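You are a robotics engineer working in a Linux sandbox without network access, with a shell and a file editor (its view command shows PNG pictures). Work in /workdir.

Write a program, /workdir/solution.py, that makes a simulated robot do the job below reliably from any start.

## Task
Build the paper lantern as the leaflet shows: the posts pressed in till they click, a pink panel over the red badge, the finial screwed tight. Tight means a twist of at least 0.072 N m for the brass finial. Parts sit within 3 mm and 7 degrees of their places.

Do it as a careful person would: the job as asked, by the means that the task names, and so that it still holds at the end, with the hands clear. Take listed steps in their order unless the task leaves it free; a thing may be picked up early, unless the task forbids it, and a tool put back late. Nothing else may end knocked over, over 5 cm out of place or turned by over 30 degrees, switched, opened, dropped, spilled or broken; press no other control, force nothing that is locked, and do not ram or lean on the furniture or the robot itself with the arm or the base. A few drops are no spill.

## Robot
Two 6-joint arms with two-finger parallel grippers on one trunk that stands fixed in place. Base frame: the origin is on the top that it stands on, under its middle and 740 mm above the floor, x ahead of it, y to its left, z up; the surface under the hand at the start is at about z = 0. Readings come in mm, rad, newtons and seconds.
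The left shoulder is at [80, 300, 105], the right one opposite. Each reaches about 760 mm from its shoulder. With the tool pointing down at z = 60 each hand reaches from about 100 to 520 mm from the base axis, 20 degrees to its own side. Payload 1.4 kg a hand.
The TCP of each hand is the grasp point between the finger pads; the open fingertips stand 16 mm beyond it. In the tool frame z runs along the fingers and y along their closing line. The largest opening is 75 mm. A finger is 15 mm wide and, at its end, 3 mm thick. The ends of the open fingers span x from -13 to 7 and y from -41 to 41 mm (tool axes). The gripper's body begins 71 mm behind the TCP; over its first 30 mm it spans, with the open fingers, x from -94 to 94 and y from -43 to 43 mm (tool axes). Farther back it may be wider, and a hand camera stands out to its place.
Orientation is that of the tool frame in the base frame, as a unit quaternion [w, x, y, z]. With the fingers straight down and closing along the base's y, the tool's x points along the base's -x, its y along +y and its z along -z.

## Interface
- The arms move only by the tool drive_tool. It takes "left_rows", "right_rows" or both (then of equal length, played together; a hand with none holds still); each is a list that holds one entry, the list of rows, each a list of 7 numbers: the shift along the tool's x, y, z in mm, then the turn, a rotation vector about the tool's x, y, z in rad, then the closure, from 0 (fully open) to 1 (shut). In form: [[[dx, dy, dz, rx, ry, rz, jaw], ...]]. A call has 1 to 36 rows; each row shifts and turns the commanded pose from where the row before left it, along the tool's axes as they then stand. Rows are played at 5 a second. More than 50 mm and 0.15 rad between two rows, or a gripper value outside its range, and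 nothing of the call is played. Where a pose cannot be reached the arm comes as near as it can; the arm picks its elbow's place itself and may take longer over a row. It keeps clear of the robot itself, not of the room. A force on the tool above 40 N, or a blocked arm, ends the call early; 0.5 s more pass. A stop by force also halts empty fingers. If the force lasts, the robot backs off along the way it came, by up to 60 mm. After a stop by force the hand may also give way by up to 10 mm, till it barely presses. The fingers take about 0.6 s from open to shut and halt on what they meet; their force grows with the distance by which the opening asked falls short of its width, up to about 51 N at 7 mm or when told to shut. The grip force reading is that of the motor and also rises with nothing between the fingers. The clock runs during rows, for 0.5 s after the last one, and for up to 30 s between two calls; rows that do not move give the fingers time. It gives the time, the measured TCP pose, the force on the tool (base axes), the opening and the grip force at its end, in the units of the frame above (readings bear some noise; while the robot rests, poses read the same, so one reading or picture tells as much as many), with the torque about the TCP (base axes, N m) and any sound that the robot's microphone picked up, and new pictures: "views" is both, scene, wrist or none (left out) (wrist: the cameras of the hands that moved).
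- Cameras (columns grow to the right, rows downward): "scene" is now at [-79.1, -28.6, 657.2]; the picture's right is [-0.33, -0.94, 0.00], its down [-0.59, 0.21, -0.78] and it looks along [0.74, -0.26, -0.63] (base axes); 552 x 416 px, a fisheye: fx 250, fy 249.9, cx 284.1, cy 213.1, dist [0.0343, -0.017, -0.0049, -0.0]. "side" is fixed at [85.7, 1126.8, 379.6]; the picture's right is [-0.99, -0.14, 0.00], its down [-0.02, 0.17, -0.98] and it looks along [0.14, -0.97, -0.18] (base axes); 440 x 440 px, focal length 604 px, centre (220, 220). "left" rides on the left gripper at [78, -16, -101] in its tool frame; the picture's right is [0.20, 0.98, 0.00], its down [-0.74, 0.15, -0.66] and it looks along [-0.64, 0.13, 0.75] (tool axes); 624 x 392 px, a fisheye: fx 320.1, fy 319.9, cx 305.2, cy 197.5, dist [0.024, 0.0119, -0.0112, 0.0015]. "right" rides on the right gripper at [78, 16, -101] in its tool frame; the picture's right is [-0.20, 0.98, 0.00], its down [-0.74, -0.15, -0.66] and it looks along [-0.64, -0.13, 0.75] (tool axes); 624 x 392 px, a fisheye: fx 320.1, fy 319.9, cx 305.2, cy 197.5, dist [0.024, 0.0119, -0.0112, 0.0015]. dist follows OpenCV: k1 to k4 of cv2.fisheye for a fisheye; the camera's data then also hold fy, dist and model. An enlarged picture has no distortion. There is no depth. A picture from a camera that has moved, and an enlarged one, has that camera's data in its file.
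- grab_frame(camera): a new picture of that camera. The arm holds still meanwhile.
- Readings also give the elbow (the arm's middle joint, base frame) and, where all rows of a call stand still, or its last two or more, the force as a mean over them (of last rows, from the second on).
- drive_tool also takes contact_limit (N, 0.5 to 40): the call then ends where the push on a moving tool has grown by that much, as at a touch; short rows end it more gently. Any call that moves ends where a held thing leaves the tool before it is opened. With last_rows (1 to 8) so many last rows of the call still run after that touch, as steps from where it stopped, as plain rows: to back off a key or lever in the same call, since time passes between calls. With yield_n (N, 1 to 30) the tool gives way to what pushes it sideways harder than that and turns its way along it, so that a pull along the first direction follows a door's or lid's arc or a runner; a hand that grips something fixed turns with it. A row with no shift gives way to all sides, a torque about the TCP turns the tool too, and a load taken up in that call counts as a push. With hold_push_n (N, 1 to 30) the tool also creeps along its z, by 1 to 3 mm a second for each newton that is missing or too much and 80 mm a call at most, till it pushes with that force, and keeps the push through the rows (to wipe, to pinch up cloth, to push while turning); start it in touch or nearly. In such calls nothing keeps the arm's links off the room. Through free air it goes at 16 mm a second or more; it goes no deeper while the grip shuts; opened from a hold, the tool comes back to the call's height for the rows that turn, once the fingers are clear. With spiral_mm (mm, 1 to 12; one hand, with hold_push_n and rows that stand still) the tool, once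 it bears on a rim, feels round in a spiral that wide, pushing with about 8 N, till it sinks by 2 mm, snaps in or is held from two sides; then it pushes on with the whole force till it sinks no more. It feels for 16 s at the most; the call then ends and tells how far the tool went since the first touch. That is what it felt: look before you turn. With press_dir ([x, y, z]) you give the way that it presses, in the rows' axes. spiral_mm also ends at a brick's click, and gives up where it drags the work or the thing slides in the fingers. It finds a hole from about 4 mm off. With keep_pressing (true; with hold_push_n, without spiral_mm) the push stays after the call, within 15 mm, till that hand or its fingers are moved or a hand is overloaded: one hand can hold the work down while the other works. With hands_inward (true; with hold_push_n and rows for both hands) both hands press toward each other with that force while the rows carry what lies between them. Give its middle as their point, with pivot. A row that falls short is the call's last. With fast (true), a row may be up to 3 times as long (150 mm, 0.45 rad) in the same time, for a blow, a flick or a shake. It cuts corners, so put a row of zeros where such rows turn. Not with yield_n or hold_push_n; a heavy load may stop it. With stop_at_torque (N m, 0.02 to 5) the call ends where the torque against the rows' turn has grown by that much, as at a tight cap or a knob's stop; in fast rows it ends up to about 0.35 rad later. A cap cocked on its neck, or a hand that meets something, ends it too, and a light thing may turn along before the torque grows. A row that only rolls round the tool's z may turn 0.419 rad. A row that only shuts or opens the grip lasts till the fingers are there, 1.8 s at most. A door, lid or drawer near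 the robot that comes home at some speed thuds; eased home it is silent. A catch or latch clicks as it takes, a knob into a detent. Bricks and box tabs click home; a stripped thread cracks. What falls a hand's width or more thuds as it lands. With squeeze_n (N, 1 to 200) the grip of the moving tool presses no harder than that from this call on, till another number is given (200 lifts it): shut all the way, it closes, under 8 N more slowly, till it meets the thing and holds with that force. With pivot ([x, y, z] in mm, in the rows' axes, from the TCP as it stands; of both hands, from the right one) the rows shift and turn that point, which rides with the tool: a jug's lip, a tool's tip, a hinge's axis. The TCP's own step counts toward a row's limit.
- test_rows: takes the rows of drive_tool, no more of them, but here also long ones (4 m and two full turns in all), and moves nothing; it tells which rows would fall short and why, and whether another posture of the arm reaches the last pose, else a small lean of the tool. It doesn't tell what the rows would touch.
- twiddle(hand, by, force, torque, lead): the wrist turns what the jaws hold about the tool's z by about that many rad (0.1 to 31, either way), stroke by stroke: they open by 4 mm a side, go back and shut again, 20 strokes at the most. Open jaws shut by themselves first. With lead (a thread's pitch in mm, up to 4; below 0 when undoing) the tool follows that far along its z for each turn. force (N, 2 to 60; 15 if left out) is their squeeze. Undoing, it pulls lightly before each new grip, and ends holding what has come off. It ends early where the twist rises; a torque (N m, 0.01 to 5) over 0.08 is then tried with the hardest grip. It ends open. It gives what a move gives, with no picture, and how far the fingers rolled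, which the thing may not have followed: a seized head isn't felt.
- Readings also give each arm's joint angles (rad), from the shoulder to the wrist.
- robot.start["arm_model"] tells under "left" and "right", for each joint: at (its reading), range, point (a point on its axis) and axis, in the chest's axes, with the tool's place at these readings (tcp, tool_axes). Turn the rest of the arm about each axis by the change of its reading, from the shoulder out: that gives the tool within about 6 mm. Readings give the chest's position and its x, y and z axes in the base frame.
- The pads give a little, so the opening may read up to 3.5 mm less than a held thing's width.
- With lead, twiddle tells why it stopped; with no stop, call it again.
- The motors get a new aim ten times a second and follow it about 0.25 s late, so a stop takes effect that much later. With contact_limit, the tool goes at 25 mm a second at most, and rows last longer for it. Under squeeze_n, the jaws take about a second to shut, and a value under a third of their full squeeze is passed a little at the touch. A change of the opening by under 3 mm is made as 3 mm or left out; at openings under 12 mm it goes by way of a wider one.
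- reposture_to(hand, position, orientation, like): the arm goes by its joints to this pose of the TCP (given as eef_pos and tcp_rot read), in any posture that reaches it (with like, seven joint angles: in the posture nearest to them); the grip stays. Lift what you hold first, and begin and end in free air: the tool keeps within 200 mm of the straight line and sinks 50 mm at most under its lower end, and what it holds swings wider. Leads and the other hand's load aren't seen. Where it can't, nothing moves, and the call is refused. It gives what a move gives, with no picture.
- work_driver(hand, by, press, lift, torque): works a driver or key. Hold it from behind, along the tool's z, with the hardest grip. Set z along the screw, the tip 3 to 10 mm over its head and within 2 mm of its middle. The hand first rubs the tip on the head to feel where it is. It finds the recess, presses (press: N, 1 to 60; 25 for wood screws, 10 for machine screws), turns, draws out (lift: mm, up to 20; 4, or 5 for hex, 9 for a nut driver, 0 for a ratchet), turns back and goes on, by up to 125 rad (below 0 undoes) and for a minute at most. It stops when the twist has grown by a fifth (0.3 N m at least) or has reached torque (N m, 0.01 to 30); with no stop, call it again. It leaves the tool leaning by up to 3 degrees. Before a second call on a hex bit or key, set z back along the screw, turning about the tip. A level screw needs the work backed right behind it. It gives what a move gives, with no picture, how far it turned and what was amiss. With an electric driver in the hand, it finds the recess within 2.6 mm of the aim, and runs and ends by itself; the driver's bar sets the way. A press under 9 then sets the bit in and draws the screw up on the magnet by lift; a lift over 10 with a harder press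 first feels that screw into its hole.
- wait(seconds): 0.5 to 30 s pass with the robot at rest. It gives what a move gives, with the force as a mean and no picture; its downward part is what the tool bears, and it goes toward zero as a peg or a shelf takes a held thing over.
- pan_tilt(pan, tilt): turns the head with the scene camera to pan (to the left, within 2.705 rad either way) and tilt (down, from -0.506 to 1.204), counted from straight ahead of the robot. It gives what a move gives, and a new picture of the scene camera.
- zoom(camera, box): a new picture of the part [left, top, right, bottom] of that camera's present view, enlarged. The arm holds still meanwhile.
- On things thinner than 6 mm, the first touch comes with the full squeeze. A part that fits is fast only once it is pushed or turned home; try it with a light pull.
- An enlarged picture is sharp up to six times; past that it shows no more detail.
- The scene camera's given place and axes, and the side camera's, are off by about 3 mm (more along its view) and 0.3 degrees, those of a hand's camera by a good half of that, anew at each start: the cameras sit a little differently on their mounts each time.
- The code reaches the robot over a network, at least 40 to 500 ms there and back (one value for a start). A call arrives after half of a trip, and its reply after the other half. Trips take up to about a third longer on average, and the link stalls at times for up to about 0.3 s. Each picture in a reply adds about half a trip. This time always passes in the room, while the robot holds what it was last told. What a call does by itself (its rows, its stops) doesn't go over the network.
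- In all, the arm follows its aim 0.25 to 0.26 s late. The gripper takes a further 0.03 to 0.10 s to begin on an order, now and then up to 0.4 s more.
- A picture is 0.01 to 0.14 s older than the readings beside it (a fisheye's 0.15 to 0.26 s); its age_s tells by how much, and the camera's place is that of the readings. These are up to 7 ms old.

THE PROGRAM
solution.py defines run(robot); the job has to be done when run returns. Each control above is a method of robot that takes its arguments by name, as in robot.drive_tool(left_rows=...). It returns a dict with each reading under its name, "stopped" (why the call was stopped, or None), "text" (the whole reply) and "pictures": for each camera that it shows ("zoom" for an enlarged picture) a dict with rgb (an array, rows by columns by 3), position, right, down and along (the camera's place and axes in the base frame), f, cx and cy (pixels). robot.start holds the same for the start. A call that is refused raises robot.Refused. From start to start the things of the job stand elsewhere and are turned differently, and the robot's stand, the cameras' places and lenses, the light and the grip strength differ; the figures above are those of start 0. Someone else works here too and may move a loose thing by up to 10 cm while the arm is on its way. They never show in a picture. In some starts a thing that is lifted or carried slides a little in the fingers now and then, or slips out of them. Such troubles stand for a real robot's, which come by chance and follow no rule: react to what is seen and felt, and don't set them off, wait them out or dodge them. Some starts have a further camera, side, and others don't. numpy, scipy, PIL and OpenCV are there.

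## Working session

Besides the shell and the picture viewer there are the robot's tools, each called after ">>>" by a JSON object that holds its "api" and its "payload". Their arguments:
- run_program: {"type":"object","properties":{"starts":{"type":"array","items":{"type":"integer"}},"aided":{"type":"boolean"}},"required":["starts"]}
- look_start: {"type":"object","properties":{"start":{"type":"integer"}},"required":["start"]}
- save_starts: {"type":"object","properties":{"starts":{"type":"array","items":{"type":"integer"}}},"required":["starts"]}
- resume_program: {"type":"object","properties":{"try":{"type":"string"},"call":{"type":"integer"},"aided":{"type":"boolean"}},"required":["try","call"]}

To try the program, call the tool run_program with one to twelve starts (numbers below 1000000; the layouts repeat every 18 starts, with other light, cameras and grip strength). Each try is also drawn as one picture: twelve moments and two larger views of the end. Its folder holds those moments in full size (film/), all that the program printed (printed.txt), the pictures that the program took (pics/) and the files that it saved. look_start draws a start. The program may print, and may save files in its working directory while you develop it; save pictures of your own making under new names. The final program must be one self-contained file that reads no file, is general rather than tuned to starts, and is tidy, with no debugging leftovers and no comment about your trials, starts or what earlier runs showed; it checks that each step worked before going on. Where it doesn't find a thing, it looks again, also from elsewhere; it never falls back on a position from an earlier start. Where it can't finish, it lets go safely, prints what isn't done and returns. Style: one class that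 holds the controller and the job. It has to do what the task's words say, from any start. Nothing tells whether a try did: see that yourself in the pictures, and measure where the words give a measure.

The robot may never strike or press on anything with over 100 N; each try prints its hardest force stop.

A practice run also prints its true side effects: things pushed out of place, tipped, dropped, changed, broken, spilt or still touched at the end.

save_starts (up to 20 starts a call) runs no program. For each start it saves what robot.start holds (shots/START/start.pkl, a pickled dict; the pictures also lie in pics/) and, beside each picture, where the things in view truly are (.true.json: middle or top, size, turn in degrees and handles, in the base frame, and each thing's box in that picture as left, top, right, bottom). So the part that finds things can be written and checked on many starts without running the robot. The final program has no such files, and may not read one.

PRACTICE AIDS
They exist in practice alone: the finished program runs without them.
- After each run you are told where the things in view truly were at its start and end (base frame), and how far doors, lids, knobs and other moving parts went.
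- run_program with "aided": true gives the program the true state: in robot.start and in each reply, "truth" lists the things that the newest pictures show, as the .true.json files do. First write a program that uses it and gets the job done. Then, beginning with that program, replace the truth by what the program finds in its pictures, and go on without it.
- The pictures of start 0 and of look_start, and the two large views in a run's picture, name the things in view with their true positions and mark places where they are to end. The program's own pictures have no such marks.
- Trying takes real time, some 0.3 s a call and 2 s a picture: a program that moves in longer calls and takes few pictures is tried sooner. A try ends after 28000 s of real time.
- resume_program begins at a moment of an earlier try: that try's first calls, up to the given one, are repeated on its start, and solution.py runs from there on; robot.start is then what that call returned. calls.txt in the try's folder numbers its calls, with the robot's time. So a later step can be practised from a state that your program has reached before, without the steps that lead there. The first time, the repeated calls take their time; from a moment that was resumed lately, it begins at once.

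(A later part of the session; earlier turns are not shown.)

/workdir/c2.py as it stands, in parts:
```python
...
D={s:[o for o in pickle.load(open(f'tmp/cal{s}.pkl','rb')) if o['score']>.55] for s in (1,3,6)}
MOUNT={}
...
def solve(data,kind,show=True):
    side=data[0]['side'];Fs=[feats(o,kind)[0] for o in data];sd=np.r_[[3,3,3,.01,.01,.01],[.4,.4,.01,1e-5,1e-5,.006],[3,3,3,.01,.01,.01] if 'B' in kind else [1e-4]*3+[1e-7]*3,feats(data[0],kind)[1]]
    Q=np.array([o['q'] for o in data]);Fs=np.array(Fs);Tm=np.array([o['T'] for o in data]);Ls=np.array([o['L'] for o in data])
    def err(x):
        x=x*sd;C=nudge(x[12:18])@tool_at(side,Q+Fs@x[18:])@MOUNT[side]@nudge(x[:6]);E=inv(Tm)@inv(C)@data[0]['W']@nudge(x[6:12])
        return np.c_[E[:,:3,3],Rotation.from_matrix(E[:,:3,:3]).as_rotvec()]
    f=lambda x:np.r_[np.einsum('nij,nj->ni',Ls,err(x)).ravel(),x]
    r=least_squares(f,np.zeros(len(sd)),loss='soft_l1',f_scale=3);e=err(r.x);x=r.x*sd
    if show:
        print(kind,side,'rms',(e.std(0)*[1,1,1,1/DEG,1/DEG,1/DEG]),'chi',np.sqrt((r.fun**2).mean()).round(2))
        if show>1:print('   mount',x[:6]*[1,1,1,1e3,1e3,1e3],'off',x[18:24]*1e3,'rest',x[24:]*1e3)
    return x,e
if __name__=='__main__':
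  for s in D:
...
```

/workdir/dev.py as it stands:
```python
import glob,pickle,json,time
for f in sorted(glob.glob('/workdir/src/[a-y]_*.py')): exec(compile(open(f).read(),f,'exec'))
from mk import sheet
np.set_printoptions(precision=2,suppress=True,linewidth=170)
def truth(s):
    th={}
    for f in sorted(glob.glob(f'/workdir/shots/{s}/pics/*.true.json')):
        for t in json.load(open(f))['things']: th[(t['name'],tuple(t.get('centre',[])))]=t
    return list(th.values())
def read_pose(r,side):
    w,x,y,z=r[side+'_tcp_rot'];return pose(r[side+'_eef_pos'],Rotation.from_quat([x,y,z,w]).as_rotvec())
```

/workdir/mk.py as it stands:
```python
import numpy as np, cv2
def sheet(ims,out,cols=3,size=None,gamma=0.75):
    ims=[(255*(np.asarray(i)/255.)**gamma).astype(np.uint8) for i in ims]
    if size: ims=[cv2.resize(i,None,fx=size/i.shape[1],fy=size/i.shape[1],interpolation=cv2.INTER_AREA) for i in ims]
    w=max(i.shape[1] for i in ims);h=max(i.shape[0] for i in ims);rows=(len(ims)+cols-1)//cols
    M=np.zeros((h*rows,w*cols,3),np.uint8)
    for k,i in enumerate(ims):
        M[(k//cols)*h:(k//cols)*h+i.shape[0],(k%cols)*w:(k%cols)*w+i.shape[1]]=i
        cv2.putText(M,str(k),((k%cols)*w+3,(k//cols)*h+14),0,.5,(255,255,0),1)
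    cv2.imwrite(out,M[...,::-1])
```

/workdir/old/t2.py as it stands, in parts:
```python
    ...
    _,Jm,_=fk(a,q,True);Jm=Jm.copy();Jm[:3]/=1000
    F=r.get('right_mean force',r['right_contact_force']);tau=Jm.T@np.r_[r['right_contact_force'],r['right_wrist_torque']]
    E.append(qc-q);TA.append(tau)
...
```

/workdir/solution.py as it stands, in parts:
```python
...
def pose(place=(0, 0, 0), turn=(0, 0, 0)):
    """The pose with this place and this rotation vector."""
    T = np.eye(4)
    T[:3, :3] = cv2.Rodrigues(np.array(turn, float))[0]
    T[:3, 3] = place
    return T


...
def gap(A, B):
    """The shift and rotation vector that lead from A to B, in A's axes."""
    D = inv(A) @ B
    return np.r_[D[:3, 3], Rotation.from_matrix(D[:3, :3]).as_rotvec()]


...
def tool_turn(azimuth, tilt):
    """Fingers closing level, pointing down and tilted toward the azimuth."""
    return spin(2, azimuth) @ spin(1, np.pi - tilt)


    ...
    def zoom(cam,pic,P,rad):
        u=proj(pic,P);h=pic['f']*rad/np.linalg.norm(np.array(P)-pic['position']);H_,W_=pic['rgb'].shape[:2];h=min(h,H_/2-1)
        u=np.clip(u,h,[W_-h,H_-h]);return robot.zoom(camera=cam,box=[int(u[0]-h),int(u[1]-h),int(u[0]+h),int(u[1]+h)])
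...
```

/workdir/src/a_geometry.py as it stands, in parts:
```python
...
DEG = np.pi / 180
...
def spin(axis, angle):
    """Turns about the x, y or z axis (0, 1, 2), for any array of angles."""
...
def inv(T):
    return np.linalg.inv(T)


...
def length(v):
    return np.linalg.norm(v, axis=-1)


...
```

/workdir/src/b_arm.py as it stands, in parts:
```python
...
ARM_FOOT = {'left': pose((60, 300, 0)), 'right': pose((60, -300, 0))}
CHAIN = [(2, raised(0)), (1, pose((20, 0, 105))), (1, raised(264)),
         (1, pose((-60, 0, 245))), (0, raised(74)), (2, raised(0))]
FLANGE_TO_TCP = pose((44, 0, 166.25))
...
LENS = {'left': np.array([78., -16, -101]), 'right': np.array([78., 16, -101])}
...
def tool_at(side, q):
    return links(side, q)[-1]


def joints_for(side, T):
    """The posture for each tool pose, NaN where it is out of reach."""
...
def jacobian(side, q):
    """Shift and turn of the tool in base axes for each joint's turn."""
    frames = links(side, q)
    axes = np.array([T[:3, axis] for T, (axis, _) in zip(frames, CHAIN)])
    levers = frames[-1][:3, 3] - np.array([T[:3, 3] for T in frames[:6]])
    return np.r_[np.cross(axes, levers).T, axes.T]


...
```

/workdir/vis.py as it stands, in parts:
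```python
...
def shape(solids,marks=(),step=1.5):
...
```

```bash
cd /workdir; cat > c6.py <<'E'
exec(open('c2.py').read().replace("__name__=='__main__'","False").replace('>.55','>.5'))
def nud(X):
    T=np.zeros(X.shape[:-1]+(4,4));T[...,3,3]=1;T[...,:3,3]=X[...,:3];T[...,:3,:3]=Rotation.from_rotvec(X[...,3:]).as_matrix();return T
I6=np.eye(6)
def blocks(data):
    side=data[0]['side'];Q=np.array([o['q'] for o in data]);N=len(Q);tau=np.array([o['tau'] for o in data]);dr=np.array([o['dir'] for o in data])
    P=tool_at(side,Q)[:,:3,3];P=P-P.mean(0)
    J=lambda cols:np.stack([I6[k]*np.reshape(v*np.ones(N),(N,1)) for k,v in cols],-1)
    return dict(
     m=('cam',J([(k,1) for k in range(6)]),[3,3,3,.01,.01,.01]),
     w=('obj',J([(k,1) for k in (0,1,5)]),[.3,.3,.005]),
     o=('q',J([(k,1) for k in range(6)]),[.05]*6),
     s=('q',J([(k,tau[:,k]) for k in (1,2,3,4)]),[.02]*4),
     b=('q',J([(k,dr[:,k]) for k in range(6)]),[.01]*6),
     g=('q',J([(k,np.tanh(tau[:,k]/.05)) for k in (1,4)]),[.01]*2),
     l=('q',J([(k,Q[:,k]-Q[:,k].mean()) for k in range(6)]),[.03]*6),
     h=('q',J([(k,f(Q[:,k])) for k in range(6) for f in (np.sin,np.cos)]),[.02]*12),
     H=('q',J([(k,f(2*Q[:,k])) for k in range(6) for f in (np.sin,np.cos)]),[.02]*12),
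     T=('foot',J([(k,1) for k in (0,1,2)]),[10]*3),
     R=('foot',J([(k,1) for k in (3,4)]),[.03]*2),
     r=('tcp',J([(k,1) for k in (3,4,5)]),[.03]*3),
     A=('tcp',J([(k,P[:,j]/100) for k in range(3) for j in range(3)]),[3]*9),
     a=('tcp',J([(k,P[:,j]/100) for k in range(3,6) for j in range(3)]),[.01]*9),
     F=('F',J([(0,1)]),[.01]),
     **{str(n):(n,J([(k,1) for k in range(5 if n in(0,5) else 6)]),([3]*3+[.02]*3)[:5 if n in(0,5) else 6]) for n in range(6)})
def solve(data,kind,show=1):
    side=data[0]['side'];B=blocks(data);B={k:B[k] for k in 'mwo'+kind};sd=np.concatenate([b[2] for b in B.values()]);cut=np.cumsum([len(b[2]) for b in B.values()])[:-1]
    Q=np.array([o['q'] for o in data]);Tm=inv(np.array([o['T'] for o in data]));Ls=np.array([o['L'] for o in data])
    def err(x):
        d={}
        for b,v in zip(B.values(),np.split(x*sd,cut)):d[b[0]]=d.get(b[0],0)+b[1]@v
        q=Q+d['q'];T=ARM_FOOT[side]
        if 'foot' in d:T=T@nud(d['foot'])
        for k,(axis,off) in enumerate(CHAIN):
            T=T@off@spin(axis,q[:,k])
            if k in d:T=T@nud(d[k])
        T=T@FLANGE_TO_TCP
        if 'tcp' in d:N=nud(d['tcp']);T[:,:3,:3]=N[:,:3,:3]@T[:,:3,:3];T[:,:3,3]+=N[:,:3,3]
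        P=inv(T@MOUNT[side]@nud(d['cam']))@data[0]['W']@nud(d['obj'])
        if 'F' in d:P[:,:3,3]*=1+d['F'][:,:1]
        E=Tm@P;return np.c_[E[:,:3,3],Rotation.from_matrix(E[:,:3,:3]).as_rotvec()]
    wh=lambda e:np.einsum('nij,nj->ni',Ls,e);x=np.zeros(len(sd))
    for it in range(4):
        r0=wh(err(x));J=np.stack([(wh(err(x+1e-4*e))-r0)/1e-4 for e in np.eye(len(x))],-1);dx=x*0
        for k in range(8):
            c=length(r0+J@dx);w=1/(1+(c/(1.5*np.median(c)))**2)**2*2
            H=np.einsum('n,nij,nik->jk',w,J,J)+np.eye(len(x));dx=-np.linalg.solve(H,np.einsum('n,nij,ni->j',w,J,r0)+x)
        x=x+dx
    e=err(x);chi=length(wh(e))/6**.5;se=np.sqrt(np.diag(np.linalg.inv(H)))*sd*np.median(chi)
    if show>1:
        print(side,kind,'mad',1.48*np.median(abs(e),0)*[1,1,1,1/DEG,1/DEG,1/DEG],'chi',np.median(chi).round(2))
        for (k,b),v,u in zip(B.items(),np.split(x*sd,cut),np.split(se,cut)):
            sc=np.where(np.array(b[2])<.2,1e3,1);print('    ',k,v*sc,'+-',(u*sc).round(1))
    return np.median(chi),e,chi,dict(zip(B,np.split(x*sd,cut)))
G={(s,side):[o for o in D[s] if o['side']==side] for s in D for side in LENS}
if __name__=='__main__':
  import sys
  for kind in sys.argv[1:]:
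    print('%-10s'%kind,np.array([solve(d,kind.strip('!'),2 if '!' in kind else 1)[0] for d in G.values()]))
E
export OMP_NUM_THREADS=1 OPENBLAS_NUM_THREADS=1; time python3 c6.py sb sbT sbR sbTR sbTr sbTRr sbTRA sbTRa sbTRF sbTRg sbTRl sbTRh sbTRH sbTR0 sbTR1 sbTR2 sbTR3 sbTR4 sbTR5 sb012345 sbh sbl
```

```text
left [  78.5   -16.27 -101.9 ] [-0.5991, -0.48753, 1.30384] [0.75 0.42 0.42 1.38 1.07 1.12]
right [  77.79   16.44 -100.81] [-0.5153, -0.63287, 1.69] [0.39 0.32 0.27 1.32 1.16 1.03]
sb         [2.72 3.07 4.3  4.46 6.12 2.89]
sbT        [2.87 3.18 3.52 4.5  5.99 2.69]
sbR        [1.99 1.73 2.06 1.67 2.3  1.67]
sbTR       [1.88 1.41 2.19 1.69 2.25 1.78]
sbTr       [2.56 2.35 2.94 3.31 3.97 2.39]
sbTRr      [2.08 1.56 2.01 1.62 1.98 1.82]
sbTRA      [1.84 1.04 1.56 1.5  1.71 1.45]
sbTRa      [1.38 1.26 1.63 1.54 1.71 1.53]
sbTRF      [1.92 1.38 2.16 1.67 2.27 1.66]
sbTRg      [1.94 1.41 1.93 1.7  2.1  1.38]
sbTRl      [1.82 1.26 2.04 1.9  2.28 1.22]
sbTRh      [1.45 1.22 1.67 1.31 1.68 1.12]
sbTRH      [1.42 1.55 1.49 1.23 1.72 1.53]
sbTR0      [1.92 1.27 2.13 1.6  1.97 1.58]
sbTR1      [1.72 1.38 2.12 1.82 1.95 1.5 ]
sbTR2      [1.6  1.39 2.2  1.84 1.61 1.78]
sbTR3      [1.86 1.24 2.04 1.63 2.28 1.45]
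sbTR4      [1.88 1.48 2.3  1.7  2.31 1.6 ]
sbTR5      [1.88 1.41 2.19 1.69 2.26 1.78]
sb012345   [2.28 2.3  3.11 3.18 4.83 2.52]
sbh        [2.65 3.04 4.01 4.   5.64 2.61]
sbl        [3.   3.23 4.01 4.19 5.81 2.6 ]
real	0m10.871s
user	0m10.120s
sys	0m0.102s
```

```bash
cd /workdir; export OMP_NUM_THREADS=1 OPENBLAS_NUM_THREADS=1; python3 c6.py 'sbR!' 'sbRh!' sbRhH sbRhA sbRha sbRhg sbRh012345
```

```text
left [  78.5   -16.27 -101.9 ] [-0.5991, -0.48753, 1.30384] [0.75 0.42 0.42 1.38 1.07 1.12]
right [  77.79   16.44 -100.81] [-0.5153, -0.63287, 1.69] [0.39 0.32 0.27 1.32 1.16 1.03]
left sbR mad [0.32 0.34 0.3  0.04 0.08 0.05] chi 1.99
     m [ 0.58 -1.25 -1.58  1.53  0.86  1.16] +- [ 2.3  0.3  0.4  0.5 11.8 13.6]
     w [  4.19   2.75 -26.51] +- [0.3 0.5 1.3]
     o [-11.43  -0.59 -17.92 -40.37  22.86  22.6 ] +- [ 1.2  1.9  4.2  1.7  0.2 18.1]
     s [ 0.61  1.7   3.97 22.47] +- [0.1 0.4 0.6 2.2]
     b [-2.87 -0.22 -0.25 -0.41 -1.52 -0.07] +- [0.  0.1 0.  0.1 0.1 0.2]
     R [ 0.64 -8.46] +- [1.3 0.9]
right sbR mad [0.3  0.21 0.27 0.05 0.07 0.04] chi 1.73
     m [ 0.39  0.03 -1.86 -0.75 -3.7  -1.58] +- [ 1.9  0.4  0.4  0.5 10.3 11.8]
     w [  3.42  -5.18 -30.38] +- [0.4 0.3 1.7]
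     o [-26.04   5.99  -1.22  33.21   1.34  47.32] +- [ 1.7  1.6  6.1  1.8  0.1 15.7]
     s [ 0.51  0.72  5.72 16.7 ] +- [0.1 0.7 0.4 2.7]
     b [-2.9  -0.48 -0.02 -0.14 -1.63 -0.86] +- [0.1 0.1 0.1 0.  0.1 0.1]
     R [ -3.79 -13.26] +- [0.7 1.1]
left sbR mad [0.42 0.33 0.4  0.18 0.14 0.09] chi 2.06
     m [ 0.02 -1.32  2.94 -5.14  0.27  0.03] +- [ 2.3  0.4  0.4  0.5 12.3 14.1]
     w [ -3.1  -11.02  27.62] +- [0.6 0.2 2.4]
     o [24.96 20.32 20.33 36.44 19.8  -0.84] +- [ 2.4  1.2  6.8  2.   0.2 18.8]
     s [ 0.03 -2.09  8.5  12.96] +- [0.1 0.9 0.5 3.1]
     b [-3.32 -0.47 -0.15 -0.22 -1.6  -0.71] +- [0.1 0.2 0.1 0.1 0.1 0.2]
     R [  2.29 -24.29] +- [0.6 0.8]
right sbR mad [0.2  0.21 0.23 0.06 0.05 0.03] chi 1.67
     m [ 0.26  0.64 -0.41  2.36  0.07  1.35] +- [ 1.9  0.3  0.4  0.5 10.  11.5]
     w [-2.67  1.31 18.73] +- [0.3 0.5 1. ]
     o [ 20.98  14.62 -18.96 -30.06  32.57  32.47] +- [ 0.9  2.   3.5  1.6  0.3 15.2]
     s [ 0.55  1.79  4.66 16.39] +- [0.1 0.4 0.6 2.3]
     b [-2.71 -0.19  0.01 -0.48 -1.65 -0.77] +- [0.  0.1 0.  0.  0.1 0.1]
     R [  0.02 -18.32] +- [1.5 0.9]
left sbR mad [0.56 0.39 0.41 0.11 0.06 0.07] chi 2.3
     m [-0.56 -2.16  3.04  0.31  0.93 -0.89] +- [ 2.6  0.4  0.4  0.8 13.8 15.8]
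     w [-3.51 -0.9  42.81] +- [0.3 0.7 1.5]
     o [ 51.3   20.28  13.86  64.08  40.37 -50.1 ] +- [ 1.4  3.7  6.1  2.6  0.4 21. ]
     s [ 0.36 -0.67  9.35 25.27] +- [0.1 0.6 0.9 3.1]
     b [-3.07 -0.07  0.19 -0.14 -1.6  -0.83] +- [0.1 0.1 0.1 0.1 0.1 0.2]
     R [  8.   -29.64] +- [2.6 1.4]
right sbR mad [0.33 0.2  0.31 0.12 0.13 0.04] chi 1.67
     m [ 0.23 -0.05 -1.17 -0.53 -1.66 -2.79] +- [ 1.9  0.3  0.4  0.4 10.  11.4]
     w [ 1.76 -5.87 -7.48] +- [0.5 0.2 2. ]
     o [ -1.42  12.26 -24.18  15.24  21.53 -15.66] +- [ 2.   1.4  5.5  1.8  0.2 15.1]
     s [-0.06  4.27  3.11 20.93] +- [0.1 0.6 0.4 2.7]
     b [-3.59 -0.73 -0.47 -0.25 -1.73 -0.52] +- [0.1 0.2 0.1 0.  0.1 0.1]
     R [ -1.51 -18.69] +- [0.6 1. ]
sbR!       [1.99 1.73 2.06 1.67 2.3  1.67]
left sbRh mad [0.38 0.27 0.29 0.08 0.07 0.09] chi 1.7
     m [ 0.73 -0.9  -2.26  0.8   0.7   0.77] +- [ 1.9  0.4  0.4  0.5 10.1 11.7]
     w [  2.29   1.61 -26.61] +- [0.4 0.5 1.1]
     o [ -7.53 -45.67  45.82 -25.71  38.74  22.36] +- [ 1.9  9.3 14.5  4.1  1.9 15.5]
     s [ 4.96 -6.17  1.65 22.  ] +- [1.6 2.4 0.9 9.9]
     b [-2.92 -0.32 -0.25 -0.68 -1.46 -0.03] +- [0.  0.1 0.  0.1 0.1 0.1]
     R [ 5.31 -4.96] +- [1.3 0.9]
     h [  6.92   2.86 -30.56   3.63  -5.58  -1.51 -16.98   3.2    0.17 -16.39   0.16   0.7 ] +- [ 1.3  1.2 13.5  3.3  1.7  0.7  3.4  3.3  4.8  2.   0.4  0.5]
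right sbRh mad [0.32 0.24 0.29 0.08 0.09 0.08] chi 1.61
     m [ 0.41 -0.4  -1.86 -1.72 -3.65 -1.56] +- [ 1.8  0.4  0.5  0.5  9.6 11. ]
     w [  2.68  -4.19 -30.5 ] +- [0.4 0.3 1.6]
     o [-24.07   0.09 -26.12  34.5    0.96  48.3 ] +- [ 1.8 15.3 15.8 12.   2.2 14.6]
     s [2.5  3.85 6.38 4.36] +- [ 2.6  2.7  0.7 16.3]
     b [-2.83 -0.73 -0.15 -0.12 -1.7  -0.73] +- [0.1 0.1 0.1 0.  0.1 0.2]
     R [ -4.37 -12.39] +- [0.7 1.1]
     h [ -4.45   0.82 -21.08  -0.95   1.89   1.1    0.29  -6.28  -6.25   0.41  -1.27  -0.66] +- [ 0.7  0.8 22.1  4.8  2.9  0.6 11.7  4.6  8.2  2.3  0.3  0.4]
left sbRh mad [0.43 0.35 0.51 0.17 0.16 0.13] chi 2.05
     m [-0.05 -2.26  4.14 -4.61  0.3   0.13] +- [ 2.3  0.5  0.5  0.5 12.3 14. ]
     w [-2.72 -9.91 29.11] +- [0.6 0.3 2.4]
     o [ 25.45  36.47 -28.84  35.38  22.44  -1.47] +- [ 2.5 16.1 13.4 15.1  2.3 18.6]
     s [ -0.12   4.81  11.1  -87.74] +- [ 2.7  2.2  0.7 17.2]
     b [-3.13 -0.73 -0.26 -0.35 -1.5  -0.48] +- [0.1 0.2 0.1 0.1 0.1 0.2]
     R [  2.1  -25.84] +- [0.6 1. ]
     h [ -4.97  -1.38   3.54  -9.29   0.61  -0.02   6.07  -8.4  -57.43  -2.32  -2.2    0.77] +- [ 0.7  0.8 23.7  8.   5.9  0.9 14.3  4.2  9.2  2.4  0.4  0.5]
right sbRh mad [0.25 0.19 0.27 0.05 0.05 0.05] chi 1.54
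     m [ 0.22  0.68 -1.27  1.24  0.32  1.65] +- [ 1.7  0.5  0.4  0.7  9.2 10.6]
     w [-0.71  0.44 17.82] +- [0.4 0.4 0.9]
     o [ 14.62  -4.75   8.35 -38.33  24.42  34.09] +- [ 1.8  9.7 16.3  4.6  1.8 14.1]
     s [ 1.55  0.38 -0.34 77.29] +- [ 1.6  2.5  1.5 10.9]
     b [-2.8  -0.07  0.01 -0.5  -1.64 -0.75] +- [0.  0.1 0.  0.  0.1 0.2]
     R [ -4.07 -16.07] +- [1.6 0.9]
     h [ 8.13 -1.15 -7.35  1.17 -9.09 -1.26  9.51  7.89 30.94  8.79  2.   -0.93] +- [ 1.4  1.  14.   4.6  2.3  1.4  3.6  4.   5.3  1.9  0.5  1.2]
left sbRh mad [0.52 0.34 0.42 0.11 0.06 0.11] chi 1.92
     m [-0.79 -2.84  4.02 -1.39  1.49 -0.13] +- [ 2.2  0.6  0.5  0.9 11.5 13.2]
     w [-1.49 -0.56 42.41] +- [0.5 0.6 1.3]
     o [ 52.49  57.83 -29.66  54.33  70.6  -52.52] +- [ 3.1 14.3 22.7  7.1  3.5 17.6]
     s [-4.57  3.91 12.06  7.84] +- [ 2.4  3.6  1.8 15.1]
     b [-2.79 -0.21  0.14 -0.03 -2.12 -0.23] +- [0.1 0.1 0.1 0.1 0.1 0.2]
     R [  7.16 -28.63] +- [2.1 1.2]
     h [ -0.22  -5.07  44.32  -0.96   5.08  -3.5   13.91   0.23 -13.62 -31.24  -0.79   2.33] +- [ 2.5  1.8 20.8  7.9  3.3  1.7  5.3  5.7  7.6  3.5  1.   1.9]
right sbRh mad [0.32 0.2  0.33 0.1  0.13 0.08] chi 1.75
     m [ 0.12  0.33 -1.92 -1.12 -1.41 -2.38] +- [ 2.   0.5  0.6  0.5 10.4 12. ]
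     w [ 1.72 -5.78 -8.48] +- [0.5 0.2 2.1]
     o [ -4.22  35.06 -54.35  15.99  40.22 -15.14] +- [ 2.4 15.4 12.8  7.8  2.9 15.9]
     s [-2.28  7.09  3.34 29.89] +- [ 2.4  1.8  0.6 19.1]
     b [-3.16 -0.45 -0.22 -0.36 -1.44 -0.14] +- [0.1 0.2 0.1 0.1 0.1 0.2]
     R [ -2.3  -18.49] +- [0.7 1.1]
     h [ -1.51   3.29  19.32 -10.93  18.24  -0.74  -3.46  -5.54   4.25 -19.26  -0.85  -1.6 ] +- [ 0.8  1.2 20.9  7.6  5.   0.8  6.8  3.3  9.9  3.   0.3  0.4]
sbRh!      [1.7  1.61 2.05 1.54 1.92 1.75]
sbRhH      [1.4  1.6  1.94 1.4  1.59 1.59]
sbRhA      [1.31 1.46 1.9  1.41 1.46 1.81]
sbRha      [1.39 1.61 2.26 1.45 1.55 1.75]
sbRhg      [1.55 1.61 1.95 1.46 1.59 1.52]
sbRh012345 [1.56 1.61 2.29 1.35 1.17 1.8 ]
```

```bash
cd /workdir
cat > c7.py <<'E'
exec(open('c2.py').read().replace("__name__=='__main__'","False").replace('>.55','>0'))
for s in D:
  for side in LENS:
    d=[o for o in D[s] if o['side']==side]
    E=np.array([o['qc']-joints_for(side,read_pose(o['r'],side)) for o in d]);dr=np.array([o['dir'] for o in d]);tau=np.array([o['tau'] for o in d])
    Tq=np.array([jacobian(side,o['q']).T@np.r_[np.array(o['r'][side+'_mean force'])/1000,o['r'][side+'_wrist_torque']] for o in d])
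    print(s,side)
    for k in range(6):
        m=abs(dr[:,k])>.99;X=np.c_[dr[m,k],dr[m,k]*abs(tau[m,k]),tau[m,k],np.ones(m.sum())]
        if k in(0,4,5):X=X[:,[0,3]]
        c=np.linalg.lstsq(X,E[m,k],rcond=None)[0];c2=np.linalg.lstsq(X,Tq[m,k],rcond=None)[0];kp=np.polyfit(E[:,k],Tq[:,k],1)
        print('  j',k+1,'lag',c*1e3,'res %.2f'%((E[m,k]-X@c).std()*1e3),' tq',c2,'res %.3f'%(Tq[m,k]-X@c2).std(),'kp %.1f res %.2f'%(kp[0],1e3*(Tq[:,k]-np.polyval(kp,E[:,k])).std()/kp[0]),'tau %.1f %.1f'%(tau[:,k].min(),tau[:,k].max()))
E
python3 c7.py
```

```text
left [  78.5   -16.28 -101.9 ] [-0.59909, -0.48754, 1.30384] [0.75 0.42 0.42 1.37 1.07 1.12]
right [  77.79   16.44 -100.81] [-0.5153, -0.63287, 1.69] [0.39 0.32 0.27 1.32 1.16 1.03]
1 left
  j 1 lag [ 5.23 -0.66] res 3.14  tq [-0.28 -0.05] res 0.246 kp -43.1 res -6.13 tau 0.0 0.0
  j 2 lag [ 7.08  0.6  -0.63  1.08] res 4.17  tq [ 0.28  0.05  0.07 -0.35] res 0.409 kp 50.8 res 10.84 tau 2.5 10.2
  j 3 lag [-23.37   5.67   6.31 -35.02] res 7.28  tq [ 0.98 -0.44 -1.21  7.24] res 0.612 kp -103.9 res -12.30 tau 5.3 6.3
  j 4 lag [ 21.46 -12.85   8.3  -10.12] res 5.76  tq [-0.27  1.27 -0.28  0.65] res 0.981 kp 49.5 res 22.26 tau 0.5 1.2
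  j 5 lag [ 9.56 -0.54] res 2.99  tq [0.   0.01] res 0.168 kp 0.7 res 244.41 tau -0.3 0.2
  j 6 lag [ 7.29 -0.69] res 3.09  tq [-0.11 -0.01] res 0.122 kp -14.1 res -8.49 tau -0.0 0.0
1 right
  j 1 lag [ 6.3  -3.71] res 7.00  tq [-0.17 -0.04] res 0.268 kp -11.9 res -24.54 tau 0.0 0.0
  j 2 lag [ 6.01  0.56 -0.36  1.18] res 5.70  tq [ 0.13  0.05  0.05 -0.12] res 0.304 kp 34.5 res 11.84 tau -0.9 8.3
  j 3 lag [ 59.84  -9.29 -12.62  64.36] res 9.02  tq [-1.3  -0.04  0.06  0.02] res 0.519 kp -75.0 res -17.09 tau 5.2 5.9
  j 4 lag [11.24 -3.34  6.91  1.54] res 6.48  tq [ 0.17 -0.88 -1.83  1.3 ] res 0.950 kp -28.6 res -35.65 tau 0.4 1.0
  j 5 lag [11.37 -3.11] res 3.44  tq [-0.04 -0.03] res 0.172 kp -3.4 res -49.41 tau -0.2 0.2
  j 6 lag [ 6.95 -5.83] res 7.20  tq [-0.11  0.03] res 0.158 kp -6.1 res -29.93 tau -0.0 0.0
3 left
  j 1 lag [4.68 0.27] res 2.88  tq [-0.27  0.01] res 0.237 kp -45.1 res -5.67 tau 0.0 0.0
  j 2 lag [ 4.69  1.11 -0.68 -0.21] res 2.82  tq [0.34 0.01 0.02 0.03] res 0.260 kp 46.0 res 6.47 tau -1.7 7.7
  j 3 lag [-6.19  2.86  0.83 -1.03] res 4.78  tq [ 0.52 -0.35 -1.08  6.08] res 0.377 kp -116.8 res -5.66 tau 5.1 5.9
  j 4 lag [ 8.07  0.48  7.15 -8.64] res 3.61  tq [-0.29  0.23 -2.55  1.76] res 0.864 kp 4.2 res 212.96 tau 0.3 1.1
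  j 5 lag [ 8.68 -0.14] res 3.53  tq [-0.04  0.04] res 0.199 kp -2.6 res -72.37 tau -0.3 0.2
  j 6 lag [6.68 1.85] res 3.85  tq [-0.09 -0.06] res 0.128 kp -9.2 res -15.19 tau -0.0 0.0
3 right
  j 1 lag [ 4.06 -0.72] res 2.05  tq [-0.24 -0.03] res 0.237 kp -40.7 res -7.39 tau 0.0 0.0
  j 2 lag [  0.82   1.36   1.07 -10.43] res 3.96  tq [-0.47  0.13  0.17 -1.23] res 0.483 kp 48.6 res 12.59 tau 5.5 10.5
  j 3 lag [ 20.36  -1.99   2.45 -14.92] res 5.82  tq [ 0.74 -0.41 -0.6   3.75] res 0.750 kp -140.2 res -7.87 tau 5.3 6.4
  j 4 lag [18.55 -8.65  5.18 -4.77] res 4.51  tq [ 1.13 -0.36  1.   -0.85] res 1.272 kp 59.4 res 21.59 tau 0.6 1.2
  j 5 lag [ 9.53 -0.47] res 3.13  tq [0.03 0.01] res 0.081 kp 2.4 res 37.53 tau -0.1 0.2
  j 6 lag [ 6.15 -1.48] res 3.03  tq [-0.05 -0.01] res 0.123 kp -6.4 res -19.72 tau -0.0 0.0
6 left
  j 1 lag [2.98 1.69] res 4.02  tq [-0.16 -0.05] res 0.254 kp -24.4 res -10.84 tau 0.0 0.0
  j 2 lag [ 9.45  0.45 -0.39  2.91] res 7.01  tq [ 0.11  0.06  0.2  -1.29] res 0.382 kp 42.4 res 12.65 tau 4.3 11.2
  j 3 lag [-22.34   5.66   3.31 -25.23] res 11.71  tq [-2.4   0.11  0.18 -0.95] res 0.628 kp -73.0 res -19.78 tau 5.4 6.2
  j 4 lag [ 1.76  9.7  -3.59  6.32] res 7.06  tq [-2.13  3.35  0.1   0.38] res 1.154 kp 35.3 res 35.19 tau 0.5 1.1
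  j 5 lag [10.71  0.98] res 2.82  tq [-0.03 -0.02] res 0.110 kp -3.0 res -36.78 tau -0.2 0.1
  j 6 lag [6.7  0.75] res 4.89  tq [-0.08  0.02] res 0.132 kp -6.6 res -22.00 tau -0.0 0.0
6 right
  j 1 lag [3.76 3.26] res 7.60  tq [-0.26  0.01] res 0.223 kp -12.6 res -25.50 tau 0.0 0.0
  j 2 lag [ 4.9   0.57  1.46 -4.86] res 3.85  tq [ 0.08  0.08  0.05 -0.16] res 0.310 kp 37.6 res 10.06 tau -0.8 7.7
  j 3 lag [  3.58   0.92 -18.61 106.13] res 5.87  tq [-0.13 -0.23 -0.56  3.43] res 0.343 kp -103.1 res -7.70 tau 5.2 6.1
  j 4 lag [ 4.92  5.95 -2.34 -3.49] res 5.26  tq [-0.58  0.45 -0.82  0.91] res 0.846 kp -5.2 res -168.89 tau 0.4 1.0
  j 5 lag [8.32 2.22] res 3.41  tq [ 0.06 -0.02] res 0.179 kp 7.0 res 27.44 tau -0.2 0.2
  j 6 lag [10.4   6.08] res 6.43  tq [-0.09  0.01] res 0.148 kp -6.1 res -25.41 tau -0.0 0.0
```

```bash
cd /workdir; cat > c7.py <<'E'
exec(open('dev.py').read())
L=pickle.load(open('runs/007_start6/log.pkl','rb'))
n=0
for x in L:
    if x[0]=='move' and x[1]=='right':
        _,side,q0,q,r=x;M=read_pose(r,side);n+=1
        print(n,((q-joints_for(side,M))*1e3).round().astype(int),np.sign(q-q0).astype(int),(tool_at(side,q)[:3,3]-M[:3,3]).round(1),r[side+'_mean force'],r[side+'_wrist_torque'],r['clock'])
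print(r['text'])
E
python3 c7.py; head -c 1500 runs/007_start6/calls.txt
```

```text
1 [ -2  -3   8 -16   8  -7] [-1 -1  1 -1  1 -1] [ 2.2 -2.1 -0.2] [1.2, 0.32, 3.46] [0.06, 0.06, 0.0] 4.6
2 [-2  5 -8  7 -3 -1] [-1  1 -1  1 -1 -1] [ 0.2 -0.2  0.8] [-3.65, 2.62, -4.3] [-0.07, -0.06, -0.07] 118.7
3 [ -1  -6   8 -11   9  -9] [ 1 -1  1 -1  1 -1] [ 1.5 -0.8  0.5] [2.98, 0.11, 2.96] [0.03, 0.07, -0.01] 121.9
4 [ 4  1 -6  2 -4 16] [-1  1 -1  1 -1  1] [0.3 1.6 1.3] [-1.8, 1.79, -3.23] [-0.06, -0.01, 0.01] 125.4
5 [14  6 -4  4 12 20] [ 1  1 -1  1  1  1] [0.  2.2 0.1] [-3.5, -1.82, -4.23] [0.06, -0.09, 0.08] 127.4
6 [32 -6  6 18 19 34] [ 1 -1  1  1  1  1] [-4.8 -1.4 -2.1] [2.07, -1.95, 2.61] [0.05, -0.08, 0.09] 129.9
7 [  2   6  -1 -22  -4  18] [-1  1 -1 -1 -1  1] [4.9 3.8 1.4] [-3.8, -1.23, -3.7] [-0.07, 0.01, 0.02] 134.0
8 [ -2  11 -16   9  -8 -12] [ 1  1 -1  1 -1 -1] [0.  1.1 1.6] [-1.07, -1.93, -3.11] [0.04, -0.05, -0.03] 137.0
9 [ 4 -3  6  6 -7 17] [-1 -1  1  1 -1  1] [-2.8  0.7 -0.7] [2.53, 2.14, 1.85] [-0.05, -0.06, 0.03] 140.0
10 [ 7 12 -8  3  5 -2] [ 1  1 -1  1  1 -1] [ 0.1  2.2 -2.5] [-4.2, -3.31, -4.29] [-0.03, 0.01, -0.08] 142.0
11 [-8 -7 17 -1 -7 -8] [-1 -1  1  1 -1 -1] [-2.5  0.1 -3.8] [2.17, 1.75, 3.25] [-0.04, -0.07, -0.08] 146.1
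12 [ 0  7 -8 -9 -5  6] [ 1  1 -1 -1 -1  1] [2.8 2.6 1.8] [-3.07, -2.75, -4.89] [-0.05, 0.02, 0.03] 150.7
13 [-5 14 -2  8 12 -8] [-1  1  1  1  1 -1] [ 1.2 -3.3 -4. ] [-0.63, 1.12, 1.78] [0.06, 0.01, -0.03] 157.7
14 [ 2 -8 11  6  6 17] [-1 -1  1  1 -1  1] [-4.1 -1.2 -1.5] [1.47, 1.61, 2.17] [-0.02, -0.05, 0.06] 161.6
15 [  0   7  -6 -18   7  -4] [-1  1 -1 -1  1 -1] [5.8 0.6 1.8] [-2.34, -0.81, -2.38] [0.04, 0.06, -0.02] 164.3
16 [ 1 14 -9  3  7 -9] [ 1  1 -1  1  1 -1] [ 2.3  1.2 -0.4] [-2.15, -3.01, -4.1] [0.13, 0.01, -0.05] 166.9
17 [  2  15 -12   5  -6   2] [-1  1 -1  1 -1 -1] [ 2.5  1.5 -1.4] [-4.54, 1.57, -4.77] [-0.07, -0.06, -0.04] 169.6
18 [ 6 -6 10  5 10  1] [ 1 -1  1  1  1 -1] [-2.7 -1.3 -0.7] [4.45, 2.18, 4.08] [0.04, -0.03, 0.03] 172.1
19 [ 5 -5  5  8 13 16] [ 1 -1  1  1  1  1] [-2.6 -2.1  1. ] [3.27, 1.59, 1.71] [0.09, -0.01, 0.06] 174.4
20 [ -4  16 -18  -7  -9  -7] [-1  1 -1 -1 -1 -1] [5.5 3.  0.3] [-5.32, -1.97, -4.01] [-0.05, 0.02, -0.03] 176.7
21 [  4 -11  23 -15  -3  23] [-1 -1  1  1 -1  1] [-1.   2.  -4.1] [1.93, 0.98, 3.28] [-0.06, 0.01, -0.02] 180.8
22 [ 0 12 -6  4  7 -6] [ 1  1 -1  1  1 -1] [ 1.8 -0.2 -0.9] [-2.79, -3.01, -4.69] [0.1, -0.04, -0.02] 184.1
23 [ -5  -3   9 -14 -10  -4] [-1 -1  1 -1 -1 -1] [ 1.5  0.8 -0.9] [2.28, 2.4, 3.52] [-0.04, 0.08, -0.05] 185.9
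24 [  8  13 -14  10 -10  -1] [ 1  1 -1  1 -1 -1] [0.1 4.  0. ] [-3.19, -2.14, -4.49] [0.0, -0.04, -0.04] 187.6
25 [ 10  -8  17 -24  -2  -1] [ 1 -1  1 -1 -1 -1] [ 0.7  3.8 -1.6] [3.3, 0.66, 3.5] [-0.08, 0.06, -0.05] 189.8
26 [10 -6 16 -1  9 17] [ 1 -1  1  1  1  1] [-2.6 -0.6 -3.4] [2.5, 0.42, 2.25] [0.04, -0.06, 0.05] 195.5
27 [  6  10  -9 -13  14  -6] [ 1  1 -1 -1  1 -1] [4.7 3.2 2.5] [-1.67, -2.43, -3.09] [-0.01, 0.07, -0.01] 201.1
28 [ -6  12   8   4 -10  12] [-1  1  1  1 -1  1] [-1.9 -0.3 -5.3] [0.17, 0.79, 1.15] [-0.05, -0.11, 0.04] 203.3
29 [  4   7  10 -12  11   6] [ 1  1  1 -1  1  1] [ 1.5  0.9 -2.9] [1.3, -1.04, 1.82] [-0.01, 0.09, 0.07] 205.4
30 [-9 11 -4 -5 -9 -7] [-1  1 -1  1 -1 -1] [ 3.2  0.5 -2.1] [-4.65, -1.51, -4.21] [0.0, -0.09, -0.05] 207.9
31 [ 10 -17  29  -5   0  23] [-1 -1  1  1 -1  1] [-4.4  2.6 -6.1] [1.55, 1.57, 2.84] [-0.08, -0.08, 0.01] 211.2
32 [  9   7  -2 -10  12   2] [ 1  1 -1 -1  1 -1] [ 3.3  1.1 -0.8] [-4.45, -1.17, -4.63] [0.01, -0.04, 0.03] 213.2
33 [ 8 -7 17 -3 12 12] [ 1 -1  1  1  1  1] [-2.7 -0.1 -2. ] [3.9, -0.99, 2.58] [0.04, -0.06, 0.06] 215.1
34 [  2  15 -11 -12  -6   7] [ 1  1 -1 -1 -1  1] [ 4.9  3.9 -1.3] [-3.73, -2.6, -4.62] [-0.05, 0.0, 0.04] 216.8
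35 [27 -7 16 -7  8 39] [-1 -1  1  1 -1  1] [-0.9  4.5 -3.3] [1.32, 1.83, 2.64] [-0.08, 0.0, 0.03] 219.5
36 [ 5 -1 10 -5 11 -1] [ 1  1 -1  1  1 -1] [-0.1 -0.7 -1.8] [-1.84, -0.86, -3.9] [0.08, -0.05, -0.03] 221.6
37 [ -1 -14  23   1  -5  13] [-1 -1  1  1 -1  1] [-3.8  2.8 -4.6] [1.25, 0.69, 1.13] [-0.12, -0.01, 0.02] 223.7
38 [20  4 11 -2 11 22] [1 1 1 1 1 1] [-1.4  2.  -3.3] [0.18, -2.09, 2.86] [0.05, 0.01, 0.06] 225.4
39 [  9   3   1 -21  13   0] [ 1  1 -1 -1  1 -1] [5.  1.4 1.4] [-2.04, -1.5, -3.95] [0.04, 0.09, -0.05] 228.6
40 [ 7  9 -5  8  9 12] [ 1  1 -1  1  1  1] [-0.6  0.4 -0.3] [-2.19, -2.33, -3.6] [0.02, -0.03, 0.01] 230.6
41 [ 7 11 -1 -4  6 -2] [ 1  1 -1  1 -1 -1] [ 1.2  2.6 -2.1] [-2.21, -3.64, -4.31] [0.03, -0.01, -0.01] 233.8
42 [  2  13 -11 -11   8  -7] [ 1  1 -1 -1  1 -1] [4.  4.3 0.3] [-2.92, -4.07, -4.16] [0.0, 0.01, -0.05] 235.5
43 [-10   2   6   0  -7   8] [-1 -1  1  1 -1  1] [-1.  -2.  -2.8] [1.99, 2.46, 2.58] [-0.03, -0.07, 0.04] 238.2
44 [ -8  11  -4  -1 -13   2] [-1  1 -1 -1 -1 -1] [ 1.5  0.4 -2.2] [-3.62, -0.54, -3.53] [-0.05, -0.07, 0.02] 239.7
45 [ -6 -14  15 -20  -9   9] [-1 -1  1 -1 -1  1] [ 0.5  0.5 -0.6] [1.85, 1.18, 0.69] [-0.07, 0.02, 0.04] 241.7
46 [ -2 -12  15   6  10  15] [-1 -1  1  1  1  1] [-5.5  0.2 -2.2] [2.69, -0.09, 2.92] [0.02, -0.1, 0.07] 244.6
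47 [ 10   4 -16  -9  17  11] [ 1  1 -1 -1  1  1] [4. 0. 5.] [-2.05, -2.02, -4.46] [0.01, 0.09, 0.06] 246.7
48 [  9   4 -15  -9  17  10] [0 0 0 0 0 0] [ 4.  -0.1  4.9] [-1.65, -1.34, -3.32] [-0.01, 0.03, 0.07] 248.0
clock: 248.0
left_eef_pos: [274.2, 416.5, 250.6]
left_tcp_rot: [0.303, -0.233, 0.921, 0.075]
left_contact_force: [0.6, 0.6, 0.5]
left_mean force: [0.34, 0.25, 0.2]
left_wrist_torque: [-0.07, -0.02, -0.05]
left_width: 75.0
left_grasp_force: 0.0
left_joint angles: [-0.503, -0.405, 0.0, 1.71, 1.201, 1.564, -0.005]
left_elbow: [-13.9, 260.1, 348.0]
right_eef_pos: [301.7, -299.9, 247.8]
right_tcp_rot: [0.306, -0.003, 0.952, 0.005]
right_contact_force: [-2.3, -1.6, -3.0]
right_mean force: [-1.65, -1.34, -3.32]
right_wrist_torque: [-0.01, 0.03, 0.07]
right_width: 75.0
right_grasp_force: 0.2
right_joint angles: [-0.01, -0.405, 0.0, 1.714, 1.21, 1.552, -0.01]
right_elbow: [-23.9, -299.1, 348.0]
right joints allow a turn about the tool's z of: [2.269, -2.269]
chest position: [0.1, 0.1, 105.0]
chest axes: [[1.0, 0.0, 0.0], [0.0, 1.0, 0.0], [0.0, 0.0, 1.0]]
head pan, tilt: [-0.436, 0.948]
1 2.4 s drive_tool
2 4.6 s drive_tool
3 5.7 s pan_tilt
4 5.8 s zoom
5 9.9 s drive_tool
6 9.9 s zoom
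7 11.8 s drive_tool
8 11.9 s zoom
9 13.9 s drive_tool
10 14.0 s zoom
11 16.3 s drive_tool
12 16.4 s zoom
13 18.1 s drive_tool
14 18.1 s zoom
15 20.0 s drive_tool
16 20.1 s zoom
17 21.7 s drive_tool
18 21.8 s zoom
19 24.6 s drive_tool
20 24.7 s zoom
21 26.6 s drive_tool
22 26.7 s zoom
23 28.5 s drive_tool
24 28.6 s zoom
25 30.2 s drive_tool
26 30.3 s zoom
27 32.9 s drive_tool
28 33.0 s zoom
29 34.6 s drive_tool
30 34.7 s zoom
31 36.4 s drive_tool
32 36.5 s zoom
33 39.3 s drive_tool
34 39.4 s zoom
35 41.2 s drive_tool
36 41.3 s zoom
37 43.2 s drive_tool
38 43.2 s zoom
39 45.5 s drive_tool
40 45.6 s zoom
41 47.3 s drive_tool
42 47.3 s zoom
43 49.2 s drive_tool
44 49.2 s zoom
45 51.4 s drive_tool
46 51.5 s zoom
47 53.2 s drive_tool
48 53.3 s zoom
49 55.1 s drive_tool
50 55.2 s zoom
51 57.1 s drive_tool
52 57.1 s zoom
53 60.8 s drive_tool
54 60.9 s zoom
55 65.9 s drive_tool
56 65.9 s zoom
57 68.4 s drive_tool
58 68.5 s zoom
59 70.3 s drive_tool
60 70.4 s zoom
61 72.3 s drive_tool
62 72.3 s zoom
63 74.2 s drive_tool
64 74.2 s zoom
65 76.9 s drive_tool
66 77.0 s zoom
67 79.8 s drive_tool
68 79.9 s zoom
69 82.4 s drive_tool
70 82.5 s zoom
71 84.2 s drive_tool
72 84.2 s zoom
73 85.7 s drive_tool
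74 85.8 s zoom
75 88.3 s drive_tool
76 88.4 s zoom
77 90.0 s drive_tool
78 90.1 s zoom
79 92.1 s drive_tool
80 92.2 s zoom
81 94.6 s drive_tool
82 94.7 s zoom
83 96.8 s drive_tool
84 96.9 s zoom
```

```bash
cd /workdir; cat > ex2.py <<'E'
import pickle
def read_pose(r,side):
    w,x,y,z=r[side+'_tcp_rot'];return pose(r[side+'_eef_pos'],Rotation.from_quat([x,y,z,w]).as_rotvec())
def proj(p,P):
    v=np.array(P,float)-p['position'];c=np.array([v@p['right'],v@p['down'],v@p['along']])
    r=np.hypot(c[0],c[1]);th=np.arctan2(r,c[2]);k=p['dist'];td=th*(1+k[0]*th**2+k[1]*th**4+k[2]*th**6+k[3]*th**8)
    return np.array([p['cx']+p['f']*td*c[0]/r,p['cy']+p['fy']*td*c[1]/r])
def run(robot):
    rng=np.random.default_rng(1);LOG=[('start',robot.start)];side='right'
    things={t['name']:t for t in robot.start['truth']}
    B=np.array(things['lantern base']['centre']);aim={s:read_pose(robot.start,s) for s in LENS}
    def play(Ts,tag,hold=2,views='none',shot=False):
        Ts=[aim[side]]+list(Ts);rows=[[*map(float,gap(a,b)),0.] for a,b in zip(Ts,Ts[1:])]+[[0.]*7]*hold
        r=robot.drive_tool(**{side+'_rows':[rows]},views=views);aim[side]=Ts[-1]
        LOG.append((tag,Ts[-1],r,robot.zoom(camera=side,box=box) if shot else None));return r
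    T=pose((B[0]-15,B[1]-15,150))@tool_turn(.65,.1);q=joints_for(side,T)
    r=play(tool_at(side,np.linspace(joints_for(side,aim[side]),q,20))[1:],'go',views='wrist')
    u=proj(r['pictures'][side],B);h=120;u=np.clip(u,h,[624-h,392-h]);box=[int(u[0]-h),int(u[1]-h),int(u[0]+h),int(u[1]+h)]
    for k in range(8):play([pose((0,0,.02*(-1)**k))@aim[side]],'tiny')
    for j,step,n in ((0,.002,12),(4,.004,12),(5,.004,10),(1,.004,10),(2,.004,10),(3,.004,10)):
        for sg in (1,-1):
            for k in range(n):
                q[j]+=sg*step;play([tool_at(side,q)],'j%d'%j,shot=j in(0,4) or k%3==0)
    d=np.array([.005,.011,.012,.011,.010,.007])
    for k in range(10):
        q1=q+rng.normal(size=6)*.01
        Q=[q1+d*a*(-1)**i for i,a in enumerate(np.linspace(1.7,.4,16)) for _ in (0,1)]+[q1]
        play(tool_at(side,np.array(Q)),'dither',shot=True)
    for k in range(12):
        Ts=[pose((0,0,z))@T for z in (10,20,30,30,30)];play(Ts,'up')
        Ts=[pose((0,0,z))@T for z in (25,20,15,10,5,0)];play(Ts,'down',shot=True)
    pickle.dump(LOG,open('log.pkl','wb'))
E
cat src/a_*.py src/b_*.py ex2.py > solution.py
```

```text
(no output)
```

>>> {"api": "run_program", "payload": {"starts": [1], "aided": true}}

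```text
start 1: the program ran to its end; ended at 343 s after 273 calls; force stops 0; side effects: none; picture: runs/008_start1/film.png
truly, at the start (base frame, mm): lantern base middle [309.0, -114.0, 13.0], turned -90.0 degrees; lantern panel middle [220.0, 161.0, 63.0], turned -89.0 degrees; lantern panel middle [360.0, 164.0, 63.0], turned -89.0 degrees; lantern panel middle [290.0, 162.0, 63.0], turned -89.0 degrees; lantern panel middle [430.0, 166.0, 63.0], turned -89.0 degrees; battery tea light middle [274.0, -531.0, 29.0], turned 160.0 degrees; top frame middle [230.0, -364.0, 39.0], turned 148.0 degrees; lantern roof middle [405.0, -341.0, 34.0], turned 95.0 degrees; lantern post middle [220.0, 49.0, 77.0], turned -89.0 degrees; lantern post middle [290.0, 50.0, 77.0], turned -89.0 degrees; lantern post middle [360.0, 52.0, 77.0], turned -89.0 degrees; lantern post middle [430.0, 54.0, 77.0], turned -89.0 degrees; brass finial middle [76.0, -508.0, 12.0], turned -29.0 degrees; roof board middle [355.0, -400.0, 4.0], turned -90.0 degrees; tea towel middle [326.0, 417.0, 21.0], its own corners [[207.0, 488.0, 7.0], [207.0, 332.0, 19.0], [443.0, 346.0, 7.0], [443.0, 487.0, 7.0]], 32% lying open; linen tray middle [325.0, 415.0, 20.0], turned -90.0 degrees
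truly, at the end (base frame, mm): lantern base middle [309.0, -114.0, 13.0], turned -90.0 degrees; lantern panel middle [220.0, 161.0, 63.0], turned -89.0 degrees; lantern panel middle [360.0, 164.0, 63.0], turned -89.0 degrees; lantern panel middle [290.0, 162.0, 63.0], turned -89.0 degrees; lantern panel middle [430.0, 166.0, 63.0], turned -89.0 degrees; battery tea light middle [274.0, -531.0, 29.0], turned 160.0 degrees; top frame middle [230.0, -364.0, 39.0], turned 148.0 degrees; lantern roof middle [405.0, -341.0, 34.0], turned 95.0 degrees; lantern post middle [220.0, 49.0, 77.0], turned -89.0 degrees; lantern post middle [290.0, 50.0, 77.0], turned -89.0 degrees; lantern post middle [360.0, 52.0, 77.0], turned -89.0 degrees; lantern post middle [430.0, 54.0, 77.0], turned -89.0 degrees; brass finial middle [76.0, -508.0, 12.0], turned -29.0 degrees; tea towel middle [326.0, 417.0, 21.0], its own corners [[207.0, 488.0, 7.0], [207.0, 332.0, 19.0], [443.0, 346.0, 7.0], [443.0, 487.0, 7.0]], 32% lying open; linen tray middle [325.0, 415.0, 20.0], turned -90.0 degrees; post board middle [324.0, 123.0, 13.0], turned -89.0 degrees
```

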